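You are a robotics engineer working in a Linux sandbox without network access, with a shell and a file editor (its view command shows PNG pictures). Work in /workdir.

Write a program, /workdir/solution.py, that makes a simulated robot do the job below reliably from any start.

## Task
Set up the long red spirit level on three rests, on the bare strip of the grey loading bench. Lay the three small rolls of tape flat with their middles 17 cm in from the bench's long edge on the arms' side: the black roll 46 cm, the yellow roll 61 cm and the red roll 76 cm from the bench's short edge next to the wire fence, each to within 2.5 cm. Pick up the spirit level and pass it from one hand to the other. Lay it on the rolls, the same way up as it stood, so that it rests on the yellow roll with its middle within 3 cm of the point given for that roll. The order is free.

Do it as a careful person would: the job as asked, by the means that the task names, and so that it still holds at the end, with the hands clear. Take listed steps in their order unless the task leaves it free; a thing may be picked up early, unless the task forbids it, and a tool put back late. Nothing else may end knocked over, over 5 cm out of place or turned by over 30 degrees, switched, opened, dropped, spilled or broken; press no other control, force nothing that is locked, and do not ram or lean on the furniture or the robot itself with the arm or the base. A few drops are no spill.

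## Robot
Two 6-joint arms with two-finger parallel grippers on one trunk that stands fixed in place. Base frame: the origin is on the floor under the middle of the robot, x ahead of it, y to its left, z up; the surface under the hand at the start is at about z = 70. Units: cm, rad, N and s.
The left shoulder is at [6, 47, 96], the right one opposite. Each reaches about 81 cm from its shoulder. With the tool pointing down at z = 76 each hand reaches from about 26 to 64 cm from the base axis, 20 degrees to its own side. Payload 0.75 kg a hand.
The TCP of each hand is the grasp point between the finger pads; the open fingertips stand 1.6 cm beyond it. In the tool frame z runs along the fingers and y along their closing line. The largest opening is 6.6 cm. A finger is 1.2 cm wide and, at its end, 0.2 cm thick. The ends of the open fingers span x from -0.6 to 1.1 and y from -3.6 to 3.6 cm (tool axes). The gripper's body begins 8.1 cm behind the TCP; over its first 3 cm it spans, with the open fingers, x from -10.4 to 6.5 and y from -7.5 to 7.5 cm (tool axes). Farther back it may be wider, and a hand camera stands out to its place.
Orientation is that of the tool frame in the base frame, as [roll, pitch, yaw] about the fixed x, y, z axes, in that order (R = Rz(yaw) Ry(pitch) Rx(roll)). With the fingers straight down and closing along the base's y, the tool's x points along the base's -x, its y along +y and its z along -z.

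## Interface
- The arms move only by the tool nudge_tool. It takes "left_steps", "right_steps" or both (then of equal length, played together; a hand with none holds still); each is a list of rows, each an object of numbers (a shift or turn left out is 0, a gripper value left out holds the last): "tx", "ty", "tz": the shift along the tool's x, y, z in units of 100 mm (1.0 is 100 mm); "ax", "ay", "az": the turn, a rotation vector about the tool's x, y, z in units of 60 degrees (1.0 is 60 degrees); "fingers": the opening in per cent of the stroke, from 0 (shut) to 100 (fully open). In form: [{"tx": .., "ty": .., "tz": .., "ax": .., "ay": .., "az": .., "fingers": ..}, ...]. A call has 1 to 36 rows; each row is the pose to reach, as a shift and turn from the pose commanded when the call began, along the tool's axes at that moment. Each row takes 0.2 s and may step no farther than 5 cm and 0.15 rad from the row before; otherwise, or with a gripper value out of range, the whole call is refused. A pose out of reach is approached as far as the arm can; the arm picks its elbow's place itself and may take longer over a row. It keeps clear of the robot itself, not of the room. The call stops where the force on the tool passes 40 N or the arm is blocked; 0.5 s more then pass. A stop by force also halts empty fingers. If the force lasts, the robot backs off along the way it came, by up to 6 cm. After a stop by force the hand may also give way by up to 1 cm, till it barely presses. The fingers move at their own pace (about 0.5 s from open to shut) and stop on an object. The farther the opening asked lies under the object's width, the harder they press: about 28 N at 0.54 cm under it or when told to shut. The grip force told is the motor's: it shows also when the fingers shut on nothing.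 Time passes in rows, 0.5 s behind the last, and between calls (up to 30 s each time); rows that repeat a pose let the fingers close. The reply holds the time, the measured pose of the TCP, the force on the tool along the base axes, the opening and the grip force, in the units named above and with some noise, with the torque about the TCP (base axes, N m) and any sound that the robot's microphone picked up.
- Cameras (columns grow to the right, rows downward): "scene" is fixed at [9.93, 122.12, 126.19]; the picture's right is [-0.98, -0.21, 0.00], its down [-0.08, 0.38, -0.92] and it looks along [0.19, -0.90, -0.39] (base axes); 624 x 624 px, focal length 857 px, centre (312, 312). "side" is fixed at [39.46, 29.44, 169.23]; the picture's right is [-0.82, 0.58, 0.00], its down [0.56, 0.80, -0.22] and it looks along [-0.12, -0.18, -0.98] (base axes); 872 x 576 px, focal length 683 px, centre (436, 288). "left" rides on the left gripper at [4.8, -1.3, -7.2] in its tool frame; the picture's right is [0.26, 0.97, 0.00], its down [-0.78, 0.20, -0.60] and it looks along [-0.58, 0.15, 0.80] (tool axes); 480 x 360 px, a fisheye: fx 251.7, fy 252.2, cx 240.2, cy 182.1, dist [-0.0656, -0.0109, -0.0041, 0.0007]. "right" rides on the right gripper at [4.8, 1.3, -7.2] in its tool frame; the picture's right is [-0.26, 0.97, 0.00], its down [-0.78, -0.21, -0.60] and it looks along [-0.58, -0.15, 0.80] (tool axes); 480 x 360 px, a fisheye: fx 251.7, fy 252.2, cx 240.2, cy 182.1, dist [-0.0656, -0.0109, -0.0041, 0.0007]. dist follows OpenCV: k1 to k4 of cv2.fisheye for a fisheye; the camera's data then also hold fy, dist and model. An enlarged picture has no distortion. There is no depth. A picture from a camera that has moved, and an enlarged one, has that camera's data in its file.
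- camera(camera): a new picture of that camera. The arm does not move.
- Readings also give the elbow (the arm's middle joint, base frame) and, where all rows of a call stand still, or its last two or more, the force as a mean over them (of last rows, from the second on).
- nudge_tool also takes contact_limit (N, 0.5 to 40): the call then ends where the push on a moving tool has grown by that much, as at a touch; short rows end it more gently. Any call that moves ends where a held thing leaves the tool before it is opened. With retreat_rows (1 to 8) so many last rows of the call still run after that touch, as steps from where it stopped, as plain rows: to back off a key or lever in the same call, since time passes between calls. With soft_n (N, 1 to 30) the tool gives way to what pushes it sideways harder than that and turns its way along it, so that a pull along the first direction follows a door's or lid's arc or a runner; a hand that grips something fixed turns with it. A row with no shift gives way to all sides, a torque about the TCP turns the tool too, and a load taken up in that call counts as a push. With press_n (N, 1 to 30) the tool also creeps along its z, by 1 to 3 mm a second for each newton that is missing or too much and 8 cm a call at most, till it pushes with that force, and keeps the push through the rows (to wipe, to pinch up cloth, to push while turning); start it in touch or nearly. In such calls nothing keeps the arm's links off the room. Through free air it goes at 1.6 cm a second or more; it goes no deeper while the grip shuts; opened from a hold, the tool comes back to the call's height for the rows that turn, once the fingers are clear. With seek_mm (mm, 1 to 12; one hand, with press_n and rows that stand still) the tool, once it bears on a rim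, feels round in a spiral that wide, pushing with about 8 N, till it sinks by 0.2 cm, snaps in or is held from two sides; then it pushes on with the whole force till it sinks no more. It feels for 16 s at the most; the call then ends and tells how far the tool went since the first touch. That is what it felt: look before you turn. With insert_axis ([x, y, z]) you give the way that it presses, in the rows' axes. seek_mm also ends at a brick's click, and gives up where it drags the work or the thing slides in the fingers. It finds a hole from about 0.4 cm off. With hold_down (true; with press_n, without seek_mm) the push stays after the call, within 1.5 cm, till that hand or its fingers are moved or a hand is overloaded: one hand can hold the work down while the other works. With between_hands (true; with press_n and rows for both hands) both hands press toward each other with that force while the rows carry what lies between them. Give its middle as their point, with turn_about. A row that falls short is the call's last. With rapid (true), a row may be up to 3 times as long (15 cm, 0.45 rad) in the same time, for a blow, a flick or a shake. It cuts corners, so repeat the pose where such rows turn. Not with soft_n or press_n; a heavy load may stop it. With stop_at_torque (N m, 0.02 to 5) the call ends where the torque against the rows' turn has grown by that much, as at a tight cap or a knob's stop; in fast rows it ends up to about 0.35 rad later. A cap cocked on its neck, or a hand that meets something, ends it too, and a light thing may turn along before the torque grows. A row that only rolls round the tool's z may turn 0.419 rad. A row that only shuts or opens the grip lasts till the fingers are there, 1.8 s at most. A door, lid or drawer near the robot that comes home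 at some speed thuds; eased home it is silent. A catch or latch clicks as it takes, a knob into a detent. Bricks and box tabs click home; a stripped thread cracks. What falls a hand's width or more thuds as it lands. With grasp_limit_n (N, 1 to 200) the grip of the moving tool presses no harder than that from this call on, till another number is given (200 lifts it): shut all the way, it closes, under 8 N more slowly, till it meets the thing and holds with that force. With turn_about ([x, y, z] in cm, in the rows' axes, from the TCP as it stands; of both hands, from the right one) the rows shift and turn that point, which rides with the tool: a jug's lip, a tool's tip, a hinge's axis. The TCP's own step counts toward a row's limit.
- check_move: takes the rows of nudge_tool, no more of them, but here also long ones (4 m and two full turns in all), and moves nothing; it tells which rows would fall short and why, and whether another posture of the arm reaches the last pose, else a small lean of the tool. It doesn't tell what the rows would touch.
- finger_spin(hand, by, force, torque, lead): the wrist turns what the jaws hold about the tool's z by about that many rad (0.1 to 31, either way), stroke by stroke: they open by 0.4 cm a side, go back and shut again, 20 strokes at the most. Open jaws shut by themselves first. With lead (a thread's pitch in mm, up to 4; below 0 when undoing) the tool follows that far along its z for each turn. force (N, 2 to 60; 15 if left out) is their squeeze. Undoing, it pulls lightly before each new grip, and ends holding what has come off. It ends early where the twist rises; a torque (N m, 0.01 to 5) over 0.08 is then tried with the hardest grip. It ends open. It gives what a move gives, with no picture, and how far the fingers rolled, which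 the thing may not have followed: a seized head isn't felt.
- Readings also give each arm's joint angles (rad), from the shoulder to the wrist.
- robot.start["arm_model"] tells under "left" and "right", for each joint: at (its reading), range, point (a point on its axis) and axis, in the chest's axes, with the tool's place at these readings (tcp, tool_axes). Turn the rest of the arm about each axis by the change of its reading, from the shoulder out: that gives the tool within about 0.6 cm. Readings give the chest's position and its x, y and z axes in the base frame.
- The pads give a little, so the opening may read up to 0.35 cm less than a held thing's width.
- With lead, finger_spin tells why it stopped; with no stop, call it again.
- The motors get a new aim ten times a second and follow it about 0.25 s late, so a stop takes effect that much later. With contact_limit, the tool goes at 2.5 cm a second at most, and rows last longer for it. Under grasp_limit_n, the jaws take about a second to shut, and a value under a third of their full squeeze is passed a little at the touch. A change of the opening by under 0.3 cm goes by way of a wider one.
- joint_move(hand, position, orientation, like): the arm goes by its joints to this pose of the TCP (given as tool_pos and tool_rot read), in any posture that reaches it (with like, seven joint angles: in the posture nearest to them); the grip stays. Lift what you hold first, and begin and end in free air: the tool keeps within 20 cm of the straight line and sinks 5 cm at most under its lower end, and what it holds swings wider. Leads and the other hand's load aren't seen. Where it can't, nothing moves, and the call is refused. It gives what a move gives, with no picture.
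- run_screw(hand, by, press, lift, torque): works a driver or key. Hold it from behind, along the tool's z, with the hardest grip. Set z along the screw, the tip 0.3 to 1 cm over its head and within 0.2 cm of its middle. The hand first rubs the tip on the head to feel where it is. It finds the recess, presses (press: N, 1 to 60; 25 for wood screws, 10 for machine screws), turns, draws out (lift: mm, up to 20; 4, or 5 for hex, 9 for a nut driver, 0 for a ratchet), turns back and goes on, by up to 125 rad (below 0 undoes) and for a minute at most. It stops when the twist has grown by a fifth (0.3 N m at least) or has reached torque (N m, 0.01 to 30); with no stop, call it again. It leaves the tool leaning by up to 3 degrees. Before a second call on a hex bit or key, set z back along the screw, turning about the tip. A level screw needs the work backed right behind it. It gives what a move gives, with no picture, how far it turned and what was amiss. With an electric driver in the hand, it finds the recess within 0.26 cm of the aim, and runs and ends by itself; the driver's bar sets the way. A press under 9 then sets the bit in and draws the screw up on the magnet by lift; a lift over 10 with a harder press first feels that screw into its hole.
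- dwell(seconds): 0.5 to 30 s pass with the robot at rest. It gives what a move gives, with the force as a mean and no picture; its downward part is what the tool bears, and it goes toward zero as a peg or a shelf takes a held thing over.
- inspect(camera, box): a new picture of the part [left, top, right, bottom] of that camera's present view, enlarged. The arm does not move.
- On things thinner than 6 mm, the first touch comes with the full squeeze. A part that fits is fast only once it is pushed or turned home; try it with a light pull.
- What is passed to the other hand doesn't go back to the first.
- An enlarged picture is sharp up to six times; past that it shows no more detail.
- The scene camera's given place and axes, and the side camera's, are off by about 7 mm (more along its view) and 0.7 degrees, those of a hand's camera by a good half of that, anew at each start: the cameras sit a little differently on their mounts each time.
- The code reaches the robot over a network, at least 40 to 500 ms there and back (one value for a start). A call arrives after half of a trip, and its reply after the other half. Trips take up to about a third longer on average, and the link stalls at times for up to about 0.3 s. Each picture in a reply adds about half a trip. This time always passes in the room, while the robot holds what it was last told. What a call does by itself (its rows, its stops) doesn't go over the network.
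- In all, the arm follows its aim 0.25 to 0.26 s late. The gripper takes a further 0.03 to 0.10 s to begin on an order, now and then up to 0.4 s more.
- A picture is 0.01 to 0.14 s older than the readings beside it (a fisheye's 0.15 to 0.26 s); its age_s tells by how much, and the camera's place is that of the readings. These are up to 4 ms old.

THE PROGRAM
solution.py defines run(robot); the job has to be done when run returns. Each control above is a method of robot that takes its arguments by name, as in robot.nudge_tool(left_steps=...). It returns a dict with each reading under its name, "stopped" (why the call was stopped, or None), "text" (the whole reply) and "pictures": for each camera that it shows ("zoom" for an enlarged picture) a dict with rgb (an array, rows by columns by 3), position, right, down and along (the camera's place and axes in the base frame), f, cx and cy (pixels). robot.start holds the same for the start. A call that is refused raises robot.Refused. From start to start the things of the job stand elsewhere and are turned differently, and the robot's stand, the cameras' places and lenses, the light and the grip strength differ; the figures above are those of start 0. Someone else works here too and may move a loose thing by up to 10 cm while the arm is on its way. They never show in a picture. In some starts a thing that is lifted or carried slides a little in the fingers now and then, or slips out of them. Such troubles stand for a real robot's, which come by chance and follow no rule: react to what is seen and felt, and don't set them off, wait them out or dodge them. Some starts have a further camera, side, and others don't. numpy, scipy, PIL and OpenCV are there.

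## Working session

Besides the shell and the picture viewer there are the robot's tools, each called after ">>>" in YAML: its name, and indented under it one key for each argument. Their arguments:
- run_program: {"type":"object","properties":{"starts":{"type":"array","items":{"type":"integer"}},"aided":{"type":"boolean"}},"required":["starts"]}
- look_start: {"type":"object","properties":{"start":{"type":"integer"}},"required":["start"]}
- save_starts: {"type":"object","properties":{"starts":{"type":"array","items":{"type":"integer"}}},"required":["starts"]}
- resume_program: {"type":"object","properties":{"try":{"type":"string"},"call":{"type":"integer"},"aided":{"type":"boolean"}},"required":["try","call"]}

Start 0 reads:
t: 0.0
left_tool_pos: [42.27, 27.85, 93.33]
left_tool_rot: [3.136, -0.007, 3.14]
left_wrist_force: [0.0, 0.0, 0.4]
left_wrist_torque: [0.03, -0.03, -0.02]
left_width: 6.6
left_gripper_force: 0.1
left_joint angles: [0.487, 0.244, 0.0, 1.679, -0.002, 1.229, 0.483]
left_elbow: [17.46, 40.76, 123.7]
right_tool_pos: [40.6, -9.7, 94.66]
right_tool_rot: [-3.131, -0.009, -3.14]
right_wrist_force: [0.5, 0.2, 0.1]
right_wrist_torque: [-0.01, -0.02, -0.03]
right_width: 6.61
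right_gripper_force: 0.1
right_joint angles: [0.824, 0.578, 0.0, 1.103, 0.0, 1.477, 0.82]
right_elbow: [20.36, -31.3, 117.9]
chest position: [0.01, -0.0, 96.01]
chest axes: [[1.0, 0.0, 0.0], [0.0, 1.0, 0.0], [0.0, 0.0, 1.0]]
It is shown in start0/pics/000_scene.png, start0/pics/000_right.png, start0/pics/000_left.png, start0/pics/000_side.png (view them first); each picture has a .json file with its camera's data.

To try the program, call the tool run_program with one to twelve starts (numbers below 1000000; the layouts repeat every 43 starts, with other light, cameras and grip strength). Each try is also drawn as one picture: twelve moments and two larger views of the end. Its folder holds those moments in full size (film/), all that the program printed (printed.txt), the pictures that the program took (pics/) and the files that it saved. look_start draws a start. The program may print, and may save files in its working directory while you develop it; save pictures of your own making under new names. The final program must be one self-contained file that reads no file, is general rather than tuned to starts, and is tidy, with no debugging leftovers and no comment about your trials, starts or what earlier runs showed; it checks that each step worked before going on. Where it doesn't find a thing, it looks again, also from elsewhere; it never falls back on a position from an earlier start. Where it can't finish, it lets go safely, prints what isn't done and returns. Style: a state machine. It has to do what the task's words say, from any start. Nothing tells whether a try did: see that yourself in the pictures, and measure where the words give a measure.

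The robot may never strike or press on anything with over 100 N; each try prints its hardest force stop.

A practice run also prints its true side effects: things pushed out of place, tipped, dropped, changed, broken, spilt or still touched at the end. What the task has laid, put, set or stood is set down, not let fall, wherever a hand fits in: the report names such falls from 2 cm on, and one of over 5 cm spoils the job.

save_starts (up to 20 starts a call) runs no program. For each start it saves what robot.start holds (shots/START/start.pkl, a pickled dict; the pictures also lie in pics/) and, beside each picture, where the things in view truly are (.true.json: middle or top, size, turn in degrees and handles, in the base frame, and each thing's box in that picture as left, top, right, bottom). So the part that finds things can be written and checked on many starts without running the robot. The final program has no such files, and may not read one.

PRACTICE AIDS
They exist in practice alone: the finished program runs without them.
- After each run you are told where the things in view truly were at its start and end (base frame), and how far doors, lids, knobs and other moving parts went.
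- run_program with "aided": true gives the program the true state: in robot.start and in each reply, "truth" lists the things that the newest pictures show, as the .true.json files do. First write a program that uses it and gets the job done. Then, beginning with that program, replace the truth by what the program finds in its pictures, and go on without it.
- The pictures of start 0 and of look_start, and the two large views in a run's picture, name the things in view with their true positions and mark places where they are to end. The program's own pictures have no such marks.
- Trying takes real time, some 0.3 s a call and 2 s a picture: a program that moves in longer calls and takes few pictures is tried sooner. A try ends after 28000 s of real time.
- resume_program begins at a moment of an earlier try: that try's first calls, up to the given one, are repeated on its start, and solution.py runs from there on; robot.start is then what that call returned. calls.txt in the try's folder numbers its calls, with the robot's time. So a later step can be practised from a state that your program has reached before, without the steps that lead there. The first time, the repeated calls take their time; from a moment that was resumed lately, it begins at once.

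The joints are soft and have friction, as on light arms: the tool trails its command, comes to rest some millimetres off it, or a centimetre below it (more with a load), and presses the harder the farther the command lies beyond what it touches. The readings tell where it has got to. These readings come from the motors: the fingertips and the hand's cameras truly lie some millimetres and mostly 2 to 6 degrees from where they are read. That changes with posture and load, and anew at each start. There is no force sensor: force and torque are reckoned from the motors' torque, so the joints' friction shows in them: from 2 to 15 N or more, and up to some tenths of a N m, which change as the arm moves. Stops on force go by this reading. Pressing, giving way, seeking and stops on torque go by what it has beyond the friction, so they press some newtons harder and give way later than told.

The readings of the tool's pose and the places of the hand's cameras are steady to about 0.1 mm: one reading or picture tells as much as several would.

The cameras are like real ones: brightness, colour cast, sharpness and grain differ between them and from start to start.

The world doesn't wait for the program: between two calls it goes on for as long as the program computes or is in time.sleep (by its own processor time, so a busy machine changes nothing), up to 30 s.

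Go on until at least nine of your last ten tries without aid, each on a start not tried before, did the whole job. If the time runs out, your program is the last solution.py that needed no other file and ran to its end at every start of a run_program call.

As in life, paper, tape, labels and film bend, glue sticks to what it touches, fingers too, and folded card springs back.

```bash
cd /workdir; ls -laR . | head -50; cat start0/pics/*.json; nproc; python3 -c "import cv2, numpy, scipy; print(cv2.__version__, numpy.__version__, scipy.__version__)"; pip list 2>/dev/null
```

```text
.:
total 16
drwxr-xr-x  4 agent agent 4096 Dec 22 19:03 .
drwxr-xr-x 22 root  root  4096 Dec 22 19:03 ..
drwxr-xr-x  2 agent agent 4096 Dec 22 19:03 pics
drwxr-xr-x  3 agent agent 4096 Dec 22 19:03 start0

./pics:
total 8
drwxr-xr-x 2 agent agent 4096 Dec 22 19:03 .
drwxr-xr-x 4 agent agent 4096 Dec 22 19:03 ..

./start0:
total 12
drwxr-xr-x 3 agent agent 4096 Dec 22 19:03 .
drwxr-xr-x 4 agent agent 4096 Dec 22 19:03 ..
drwxr-xr-x 2 agent agent 4096 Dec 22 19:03 pics

./start0/pics:
total 1656
drwxr-xr-x 2 agent agent   4096 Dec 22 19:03 .
drwxr-xr-x 3 agent agent   4096 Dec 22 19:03 ..
-rw-r--r-- 1 agent agent    274 Jan  1  1970 000_left.json
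-rw-r--r-- 1 agent agent 240206 Jan  1  1970 000_left.png
-rw-r--r-- 1 agent agent    276 Jan  1  1970 000_right.json
-rw-r--r-- 1 agent agent 234082 Jan  1  1970 000_right.png
-rw-r--r-- 1 agent agent    197 Jan  1  1970 000_scene.json
-rw-r--r-- 1 agent agent 525489 Jan  1  1970 000_scene.png
-rw-r--r-- 1 agent agent    194 Jan  1  1970 000_side.json
-rw-r--r-- 1 agent agent 659827 Jan  1  1970 000_side.png
{"position": [37.47, 26.53, 100.57], "right": [-0.2533, 0.9673, 0.0091], "down": [0.7815, 0.1991, 0.5912], "along": [0.5702, 0.1569, -0.8064], "f": 251.7, "cx": 240.2, "cy": 182.1, "fy": 252.2, "dist": [-0.0656, -0.0109, -0.0041, 0.0007], "model": "fisheye", "age_s": 0.173}{"position": [35.83, -8.26, 101.89], "right": [0.2549, 0.9669, -0.0118], "down": [0.7818, -0.1988, 0.5909], "along": [0.5689, -0.1598, -0.8067], "f": 251.7, "cx": 240.2, "cy": 182.1, "fy": 252.2, "dist": [-0.0656, -0.0109, -0.0041, 0.0007], "model": "fisheye", "age_s": 0.217}{"position": [9.93, 122.12, 126.19], "right": [-0.9781, -0.2083, 0.0], "down": [-0.0804, 0.3774, -0.9226], "along": [0.1922, -0.9023, -0.3858], "f": 857.2, "cx": 312.0, "cy": 312.0, "age_s": 0.047}{"position": [39.46, 29.44, 169.23], "right": [-0.8173, 0.5762, 0.0], "down": [0.5625, 0.798, -0.2164], "along": [-0.1247, -0.1768, -0.9763], "f": 682.6, "cx": 436.0, "cy": 288.0, "age_s": 0.02}2
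4.12.0 2.3.5 1.16.1
```

View /workdir/start0/pics/000_scene.png

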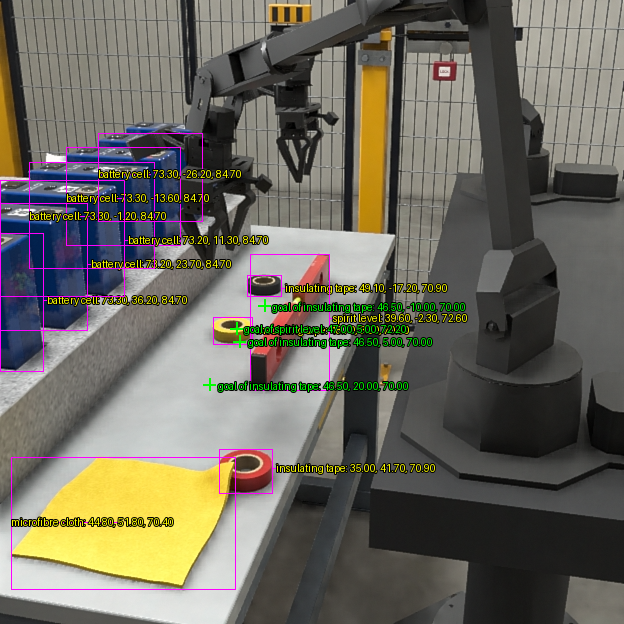

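View /workdir/start0/pics/000_side.png

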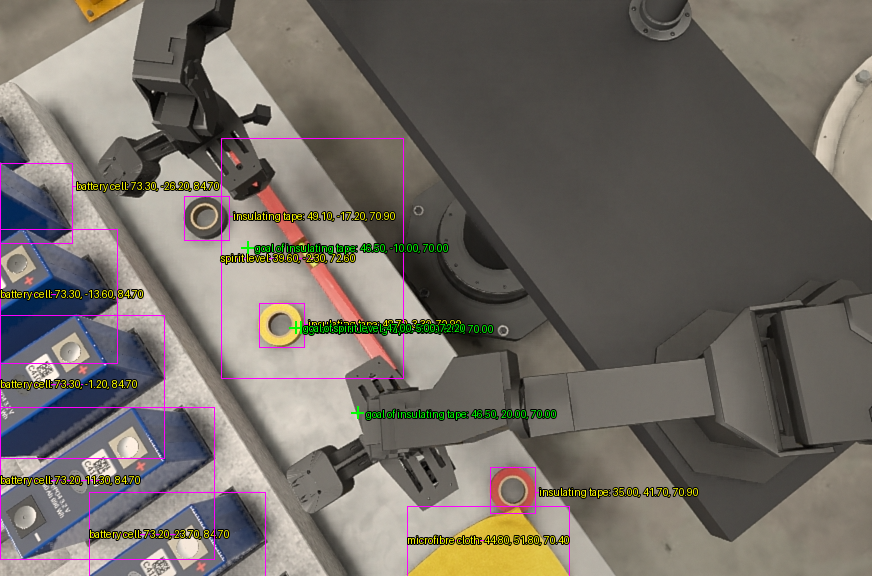

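View /workdir/start0/pics/000_left.png

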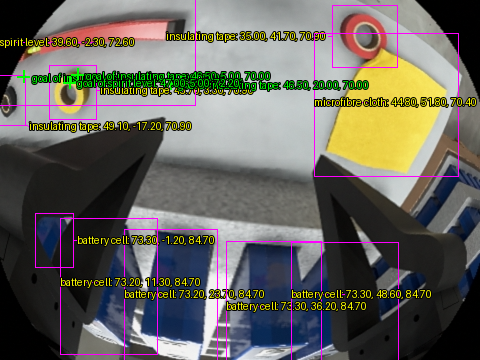

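View /workdir/start0/pics/000_right.png

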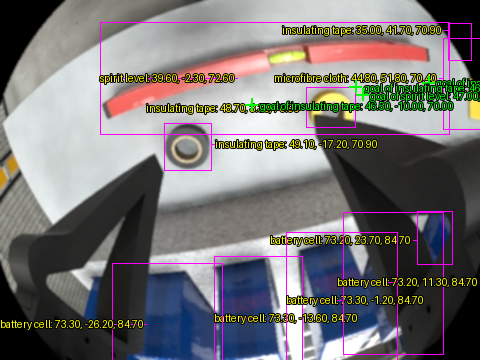

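>>> save_starts:
  starts: [0,1,2,3,4,5,6,7,8,9,10,11,12,13,14,15,16,17,18,19]

```text
shots/0: start.pkl, pics/000_scene.true.json, pics/000_right.true.json, pics/000_left.true.json, pics/000_side.true.json
shots/1: start.pkl, pics/000_scene.true.json, pics/000_right.true.json, pics/000_left.true.json, pics/000_side.true.json
shots/2: start.pkl, pics/000_scene.true.json, pics/000_right.true.json, pics/000_left.true.json, pics/000_side.true.json
shots/3: start.pkl, pics/000_scene.true.json, pics/000_right.true.json, pics/000_left.true.json, pics/000_side.true.json
shots/4: start.pkl, pics/000_scene.true.json, pics/000_right.true.json, pics/000_left.true.json, pics/000_side.true.json
shots/5: start.pkl, pics/000_scene.true.json, pics/000_right.true.json, pics/000_left.true.json, pics/000_side.true.json
shots/6: start.pkl, pics/000_scene.true.json, pics/000_right.true.json, pics/000_left.true.json, pics/000_side.true.json
shots/7: start.pkl, pics/000_scene.true.json, pics/000_right.true.json, pics/000_left.true.json, pics/000_side.true.json
shots/8: start.pkl, pics/000_scene.true.json, pics/000_right.true.json, pics/000_left.true.json, pics/000_side.true.json
shots/9: start.pkl, pics/000_scene.true.json, pics/000_right.true.json, pics/000_left.true.json, pics/000_side.true.json
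shots/10: start.pkl, pics/000_scene.true.json, pics/000_right.true.json, pics/000_left.true.json, pics/000_side.true.json
shots/11: start.pkl, pics/000_scene.true.json, pics/000_right.true.json, pics/000_left.true.json, pics/000_side.true.json
shots/12: start.pkl, pics/000_scene.true.json, pics/000_right.true.json, pics/000_left.true.json, pics/000_side.true.json
shots/13: start.pkl, pics/000_scene.true.json, pics/000_right.true.json, pics/000_left.true.json, pics/000_side.true.json
shots/14: start.pkl, pics/000_scene.true.json, pics/000_right.true.json, pics/000_left.true.json, pics/000_side.true.json
shots/15: start.pkl, pics/000_scene.true.json, pics/000_right.true.json, pics/000_left.true.json, pics/000_side.true.json
shots/16: start.pkl, pics/000_scene.true.json, pics/000_right.true.json, pics/000_left.true.json, pics/000_side.true.json
shots/17: start.pkl, pics/000_scene.true.json, pics/000_right.true.json, pics/000_left.true.json, pics/000_side.true.json
shots/18: start.pkl, pics/000_scene.true.json, pics/000_right.true.json, pics/000_left.true.json, pics/000_side.true.json
shots/19: start.pkl, pics/000_scene.true.json, pics/000_right.true.json, pics/000_left.true.json, pics/000_side.true.json
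```

```bash
cd /workdir; ls -R shots/0 shots/1; cat shots/0/pics/000_scene.true.json; echo; python3 -c "
import pickle
d=pickle.load(open('shots/0/start.pkl','rb'))
for k,v in d.items():
    if k=='pictures':
        for c,p in v.items():
            print(c,{a:(b if a!='rgb' else b.shape) for a,b in p.items()})
    else: print(k,repr(v))
"; free -g; lscpu | head -20
```

```text
shots/0:
pics
start.pkl

shots/0/pics:
000_left.json
000_left.png
000_left.true.json
000_right.json
000_right.png
000_right.true.json
000_scene.json
000_scene.png
000_scene.true.json
000_side.json
000_side.png
000_side.true.json

shots/1:
pics
start.pkl

shots/1/pics:
000_left.json
000_left.png
000_left.true.json
000_right.json
000_right.png
000_right.true.json
000_scene.json
000_scene.png
000_scene.true.json
000_side.json
000_side.png
000_side.true.json
{"time_s": 0.0, "things": [{"name": "insulating tape", "centre": [35.0, 41.7, 70.9], "size": [6.2, 6.2, 1.9], "yaw": -38.0, "tilt": 0, "foot_top_z": [70.0, 71.9], "box": [219, 449, 272, 493]}, {"name": "loading bench bare strip", "top": [44.5, 5.0, 70.0], "size": [120.0, 27.0], "yaw": 90.0}, {"name": "insulating tape", "centre": [49.1, -17.2, 70.9], "size": [6.2, 6.2, 1.9], "yaw": -33.0, "tilt": 0, "foot_top_z": [70.0, 71.9], "box": [247, 275, 281, 296]}, {"name": "insulating tape", "centre": [48.7, 3.3, 70.9], "size": [6.2, 6.2, 1.9], "yaw": -11.0, "tilt": 0, "foot_top_z": [70.0, 71.9], "box": [213, 317, 252, 344]}, {"name": "spirit level", "centre": [39.6, -2.3, 72.6], "size": [45.0, 2.2, 5.2], "yaw": 90.0, "tilt": 0, "foot_top_z": [70.0, 75.2], "box": [250, 254, 329, 390]}, {"name": "battery cell", "centre": [73.2, 23.7, 84.7], "size": [7.2, 17.4, 20.7], "yaw": 90.0, "tilt": 0, "foot_top_z": [74.4, 95.1], "box": [0, 203, 87, 330]}, {"name":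 "battery cell", "centre": [73.3, 36.2, 84.7], "size": [7.2, 17.4, 20.7], "yaw": 90.0, "tilt": 0, "foot_top_z": [74.4, 95.1], "box": [0, 233, 43, 371]}, {"name": "microfibre cloth", "centre": [44.8, 51.8, 70.4], "corners": [[35.5, 61.5, 70.3], [35.7, 43.6, 73.0], [53.5, 42.3, 70.3], [54.1, 60.8, 70.3]], "top_z": 73.0, "own_corners": [[35.5, 61.5, 70.3], [35.7, 43.6, 73.0], [53.5, 42.3, 70.3], [54.1, 60.8, 70.3]], "lies_open": 1.0, "box": [11, 457, 235, 589]}, {"name": "battery cell", "centre": [73.3, -13.6, 84.7], "size": [7.2, 17.4, 20.7], "yaw": 90.0, "tilt": 0, "foot_top_z": [74.4, 95.1], "box": [66, 147, 180, 245]}, {"name": "battery cell", "centre": [73.3, -1.2, 84.7], "size": [7.2, 17.4, 20.7], "yaw": 90.0, "tilt": 0, "foot_top_z": [74.4, 95.1], "box": [29, 162, 154, 268]}, {"name": "battery cell", "centre": [73.2, 11.3, 84.7], "size": [7.2, 17.4, 20.7], "yaw": 90.0, "tilt": 0, "foot_top_z": [74.4, 95.1], "box": [0, 180, 124, 296]}, {"name": "battery cell", "centre": [73.3, -26.2, 84.7], "size": [7.2, 17.4, 20.7], "yaw": 90.0, "tilt": 0, "foot_top_z": [74.4, 95.1], "box": [98, 133, 202, 221]}, {"name": "battery cell", "centre": [73.3, 48.6, 84.7], "size": [7.2, 17.4, 20.7], "yaw": 90.0, "tilt": 0, "foot_top_z": [74.4, 95.1]}]}
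stopped None
text 't: 0.0\nleft_tool_pos: [42.27, 27.85, 93.33]\nleft_tool_rot: [3.136, -0.007, 3.14]\nleft_wrist_force: [0.0, 0.0, 0.4]\nleft_wrist_torque: [0.03, -0.03, -0.02]\nleft_width: 6.6\nleft_gripper_force: 0.1\nleft_joint angles: [0.487, 0.244, 0.0, 1.679, -0.002, 1.229, 0.483]\nleft_elbow: [17.46, 40.76, 123.7]\nright_tool_pos: [40.6, -9.7, 94.66]\nright_tool_rot: [-3.131, -0.009, -3.14]\nright_wrist_force: [0.5, 0.2, 0.1]\nright_wrist_torque: [-0.01, -0.02, -0.03]\nright_width: 6.61\nright_gripper_force: 0.1\nright_joint angles: [0.824, 0.578, 0.0, 1.103, 0.0, 1.477, 0.82]\nright_elbow: [20.36, -31.3, 117.9]\nchest position: [0.01, -0.0, 96.01]\nchest axes: [[1.0, 0.0, 0.0], [0.0, 1.0, 0.0], [0.0, 0.0, 1.0]]'
t 0.0
left_tool_pos [42.27, 27.85, 93.33]
left_tool_rot [3.136, -0.007, 3.14]
left_wrist_force [0.0, 0.0, 0.4]
left_wrist_torque [0.03, -0.03, -0.02]
left_width 6.6
left_gripper_force 0.1
left_joint angles [0.487, 0.244, 0.0, 1.679, -0.002, 1.229, 0.483]
left_elbow [17.46, 40.76, 123.7]
right_tool_pos [40.6, -9.7, 94.66]
right_tool_rot [-3.131, -0.009, -3.14]
right_wrist_force [0.5, 0.2, 0.1]
right_wrist_torque [-0.01, -0.02, -0.03]
right_width 6.61
right_gripper_force 0.1
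right_joint angles [0.824, 0.578, 0.0, 1.103, 0.0, 1.477, 0.82]
right_elbow [20.36, -31.3, 117.9]
chest position [0.01, -0.0, 96.01]
chest axes [[1.0, 0.0, 0.0], [0.0, 1.0, 0.0], [0.0, 0.0, 1.0]]
scene {'position': array([  9.93, 122.12, 126.19]), 'right': array([-0.9781, -0.2083,  0.    ]), 'down': array([-0.0804,  0.3774, -0.9226]), 'along': array([ 0.1922, -0.9023, -0.3858]), 'f': 857.2, 'cx': 312.0, 'cy': 312.0, 'age_s': 0.047, 'rgb': (624, 624, 3)}
right {'position': array([ 35.83,  -8.26, 101.89]), 'right': array([ 0.2549,  0.9669, -0.0118]), 'down': array([ 0.7818, -0.1988,  0.5909]), 'along': array([ 0.5689, -0.1598, -0.8067]), 'f': 251.7, 'cx': 240.2, 'cy': 182.1, 'fy': 252.2, 'dist': array([-0.0656, -0.0109, -0.0041,  0.0007]), 'model': 'fisheye', 'age_s': 0.217, 'rgb': (360, 480, 3)}
left {'position': array([ 37.47,  26.53, 100.57]), 'right': array([-0.2533,  0.9673,  0.0091]), 'down': array([0.7815, 0.1991, 0.5912]), 'along': array([ 0.5702,  0.1569, -0.8064]), 'f': 251.7, 'cx': 240.2, 'cy': 182.1, 'fy': 252.2, 'dist': array([-0.0656, -0.0109, -0.0041,  0.0007]), 'model': 'fisheye', 'age_s': 0.173, 'rgb': (360, 480, 3)}
side {'position': array([ 39.46,  29.44, 169.23]), 'right': array([-0.8173,  0.5762,  0.    ]), 'down': array([ 0.5625,  0.798 , -0.2164]), 'along': array([-0.1247, -0.1768, -0.9763]), 'f': 682.6, 'cx': 436.0, 'cy': 288.0, 'age_s': 0.02, 'rgb': (576, 872, 3)}
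arm_model {'left': {'at': [0.48607, 0.24504, 0.0, 1.67813, -0.0014, 1.22854, 0.48363], 'range': [[-3.05433, 3.05433], [-1.81514, 1.22173], [0.0, 0.0], [0.03491, 3.10669], [-3.05433, 3.05433], [-1.8326, 2.19911], [-3.05433, 3.05433]], 'point': [[6.0, 47.0, -4.8], [6.0, 47.0, 0.0], [6.0, 47.0, 0.0], [17.54, 40.9, 27.66], [34.14, 32.13, 20.76], [42.44, 27.75, 17.31], [42.35, 27.81, 6.83]], 'axis': [[0.0, 0.0, -1.0], [0.4672, 0.8841, 0.0], [0.0, 0.0, 0.0], [0.4672, 0.8841, 0.0], [-0.8298, 0.4385, 0.3451], [0.4677, 0.8839, 0.0013], [0.0083, -0.0059, 0.9999]], 'slides': [False, False, False, False, False, False, False], 'tcp': [42.28, 27.86, -2.66], 'tool_axes': [[-1.0, 0.0021, 0.0075], [0.0021, 1.0, 0.0059], [-0.0075, 0.0059, -1.0]]}, 'right': {'at': [0.82292, 0.57701, 0.0, 1.10287, -0.00052, 1.47637, 0.82065], 'range': [[-3.05433, 3.05433], [-1.81514, 1.22173], [0.0, 0.0], [0.03491, 3.10669], [-3.05433, 3.05433], [-1.8326, 2.19911], [-3.05433, 3.05433]], 'point': [[6.0, -47.0, -4.8], [6.0, -47.0, 0.0], [6.0, -47.0, 0.0], [20.52, -31.34, 21.9], [34.04, -16.77, 19.72], [40.8, -9.48, 18.63], [40.7, -9.59, 8.16]], 'axis': [[0.0, 0.0, 1.0], [-0.7332, 0.68, 0.0], [0.0, 0.0, 0.0], [-0.7332, 0.68, 0.0], [0.676, 0.7288, -0.1088], [-0.7332, 0.68, -0.0005], [-0.0095, -0.011, -0.9999]], 'slides': [False, False, False, False, False, False, False], 'tcp': [40.62, -9.7, -1.34], 'tool_axes': [[-1.0, -0.0016, 0.0088], [-0.0017, 0.9999, -0.0109], [-0.0087, -0.011, -0.9999]]}}
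               total        used        free      shared  buff/cache   available
Mem:               3           0           3           0           0           3
Swap:              0           0           0bash: lscpu: command not found
```

>>> save_starts:
  starts: [20,21,22,23,24,25,26,27,28,29,30,31,32,33,34,35,36,37,38,39]

```text
shots/20: start.pkl, pics/000_scene.true.json, pics/000_right.true.json, pics/000_left.true.json, pics/000_side.true.json
shots/21: start.pkl, pics/000_scene.true.json, pics/000_right.true.json, pics/000_left.true.json, pics/000_side.true.json
shots/22: start.pkl, pics/000_scene.true.json, pics/000_right.true.json, pics/000_left.true.json, pics/000_side.true.json
shots/23: start.pkl, pics/000_scene.true.json, pics/000_right.true.json, pics/000_left.true.json, pics/000_side.true.json
shots/24: start.pkl, pics/000_scene.true.json, pics/000_right.true.json, pics/000_left.true.json, pics/000_side.true.json
shots/25: start.pkl, pics/000_scene.true.json, pics/000_right.true.json, pics/000_left.true.json, pics/000_side.true.json
shots/26: start.pkl, pics/000_scene.true.json, pics/000_right.true.json, pics/000_left.true.json, pics/000_side.true.json
shots/27: start.pkl, pics/000_scene.true.json, pics/000_right.true.json, pics/000_left.true.json, pics/000_side.true.json
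shots/28: start.pkl, pics/000_scene.true.json, pics/000_right.true.json, pics/000_left.true.json, pics/000_side.true.json
shots/29: start.pkl, pics/000_scene.true.json, pics/000_right.true.json, pics/000_left.true.json, pics/000_side.true.json
shots/30: start.pkl, pics/000_scene.true.json, pics/000_right.true.json, pics/000_left.true.json, pics/000_side.true.json
shots/31: start.pkl, pics/000_scene.true.json, pics/000_right.true.json, pics/000_left.true.json, pics/000_side.true.json
shots/32: start.pkl, pics/000_scene.true.json, pics/000_right.true.json, pics/000_left.true.json, pics/000_side.true.json
shots/33: start.pkl, pics/000_scene.true.json, pics/000_right.true.json, pics/000_left.true.json, pics/000_side.true.json
shots/34: start.pkl, pics/000_scene.true.json, pics/000_right.true.json, pics/000_left.true.json, pics/000_side.true.json
shots/35: start.pkl, pics/000_scene.true.json, pics/000_right.true.json, pics/000_left.true.json, pics/000_side.true.json
shots/36: start.pkl, pics/000_scene.true.json, pics/000_right.true.json, pics/000_left.true.json, pics/000_side.true.json
shots/37: start.pkl, pics/000_scene.true.json, pics/000_right.true.json, pics/000_left.true.json, pics/000_side.true.json
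shots/38: start.pkl, pics/000_scene.true.json, pics/000_right.true.json, pics/000_left.true.json, pics/000_side.true.json
shots/39: start.pkl, pics/000_scene.true.json, pics/000_right.true.json, pics/000_left.true.json, pics/000_side.true.json
```

>>> save_starts:
  starts: [40,41,42,43,44,45,46,47,48,49,50,51,52,53,54,55,56,57,58,59]

```text
shots/40: start.pkl, pics/000_scene.true.json, pics/000_right.true.json, pics/000_left.true.json, pics/000_side.true.json
shots/41: start.pkl, pics/000_scene.true.json, pics/000_right.true.json, pics/000_left.true.json, pics/000_side.true.json
shots/42: start.pkl, pics/000_scene.true.json, pics/000_right.true.json, pics/000_left.true.json, pics/000_side.true.json
shots/43: start.pkl, pics/000_scene.true.json, pics/000_right.true.json, pics/000_left.true.json, pics/000_side.true.json
shots/44: start.pkl, pics/000_scene.true.json, pics/000_right.true.json, pics/000_left.true.json, pics/000_side.true.json
shots/45: start.pkl, pics/000_scene.true.json, pics/000_right.true.json, pics/000_left.true.json, pics/000_side.true.json
shots/46: start.pkl, pics/000_scene.true.json, pics/000_right.true.json, pics/000_left.true.json, pics/000_side.true.json
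shots/47: start.pkl, pics/000_scene.true.json, pics/000_right.true.json, pics/000_left.true.json, pics/000_side.true.json
shots/48: start.pkl, pics/000_scene.true.json, pics/000_right.true.json, pics/000_left.true.json, pics/000_side.true.json
shots/49: start.pkl, pics/000_scene.true.json, pics/000_right.true.json, pics/000_left.true.json, pics/000_side.true.json
shots/50: start.pkl, pics/000_scene.true.json, pics/000_right.true.json, pics/000_left.true.json, pics/000_side.true.json
shots/51: start.pkl, pics/000_scene.true.json, pics/000_right.true.json, pics/000_left.true.json, pics/000_side.true.json
shots/52: start.pkl, pics/000_scene.true.json, pics/000_right.true.json, pics/000_left.true.json, pics/000_side.true.json
shots/53: start.pkl, pics/000_scene.true.json, pics/000_right.true.json, pics/000_left.true.json, pics/000_side.true.json
shots/54: start.pkl, pics/000_scene.true.json, pics/000_right.true.json, pics/000_left.true.json, pics/000_side.true.json
shots/55: start.pkl, pics/000_scene.true.json, pics/000_right.true.json, pics/000_left.true.json, pics/000_side.true.json
shots/56: start.pkl, pics/000_scene.true.json, pics/000_right.true.json, pics/000_left.true.json, pics/000_side.true.json
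shots/57: start.pkl, pics/000_scene.true.json, pics/000_right.true.json, pics/000_left.true.json, pics/000_side.true.json
shots/58: start.pkl, pics/000_scene.true.json, pics/000_right.true.json, pics/000_left.true.json, pics/000_side.true.json
shots/59: start.pkl, pics/000_scene.true.json, pics/000_right.true.json, pics/000_left.true.json, pics/000_side.true.json
```

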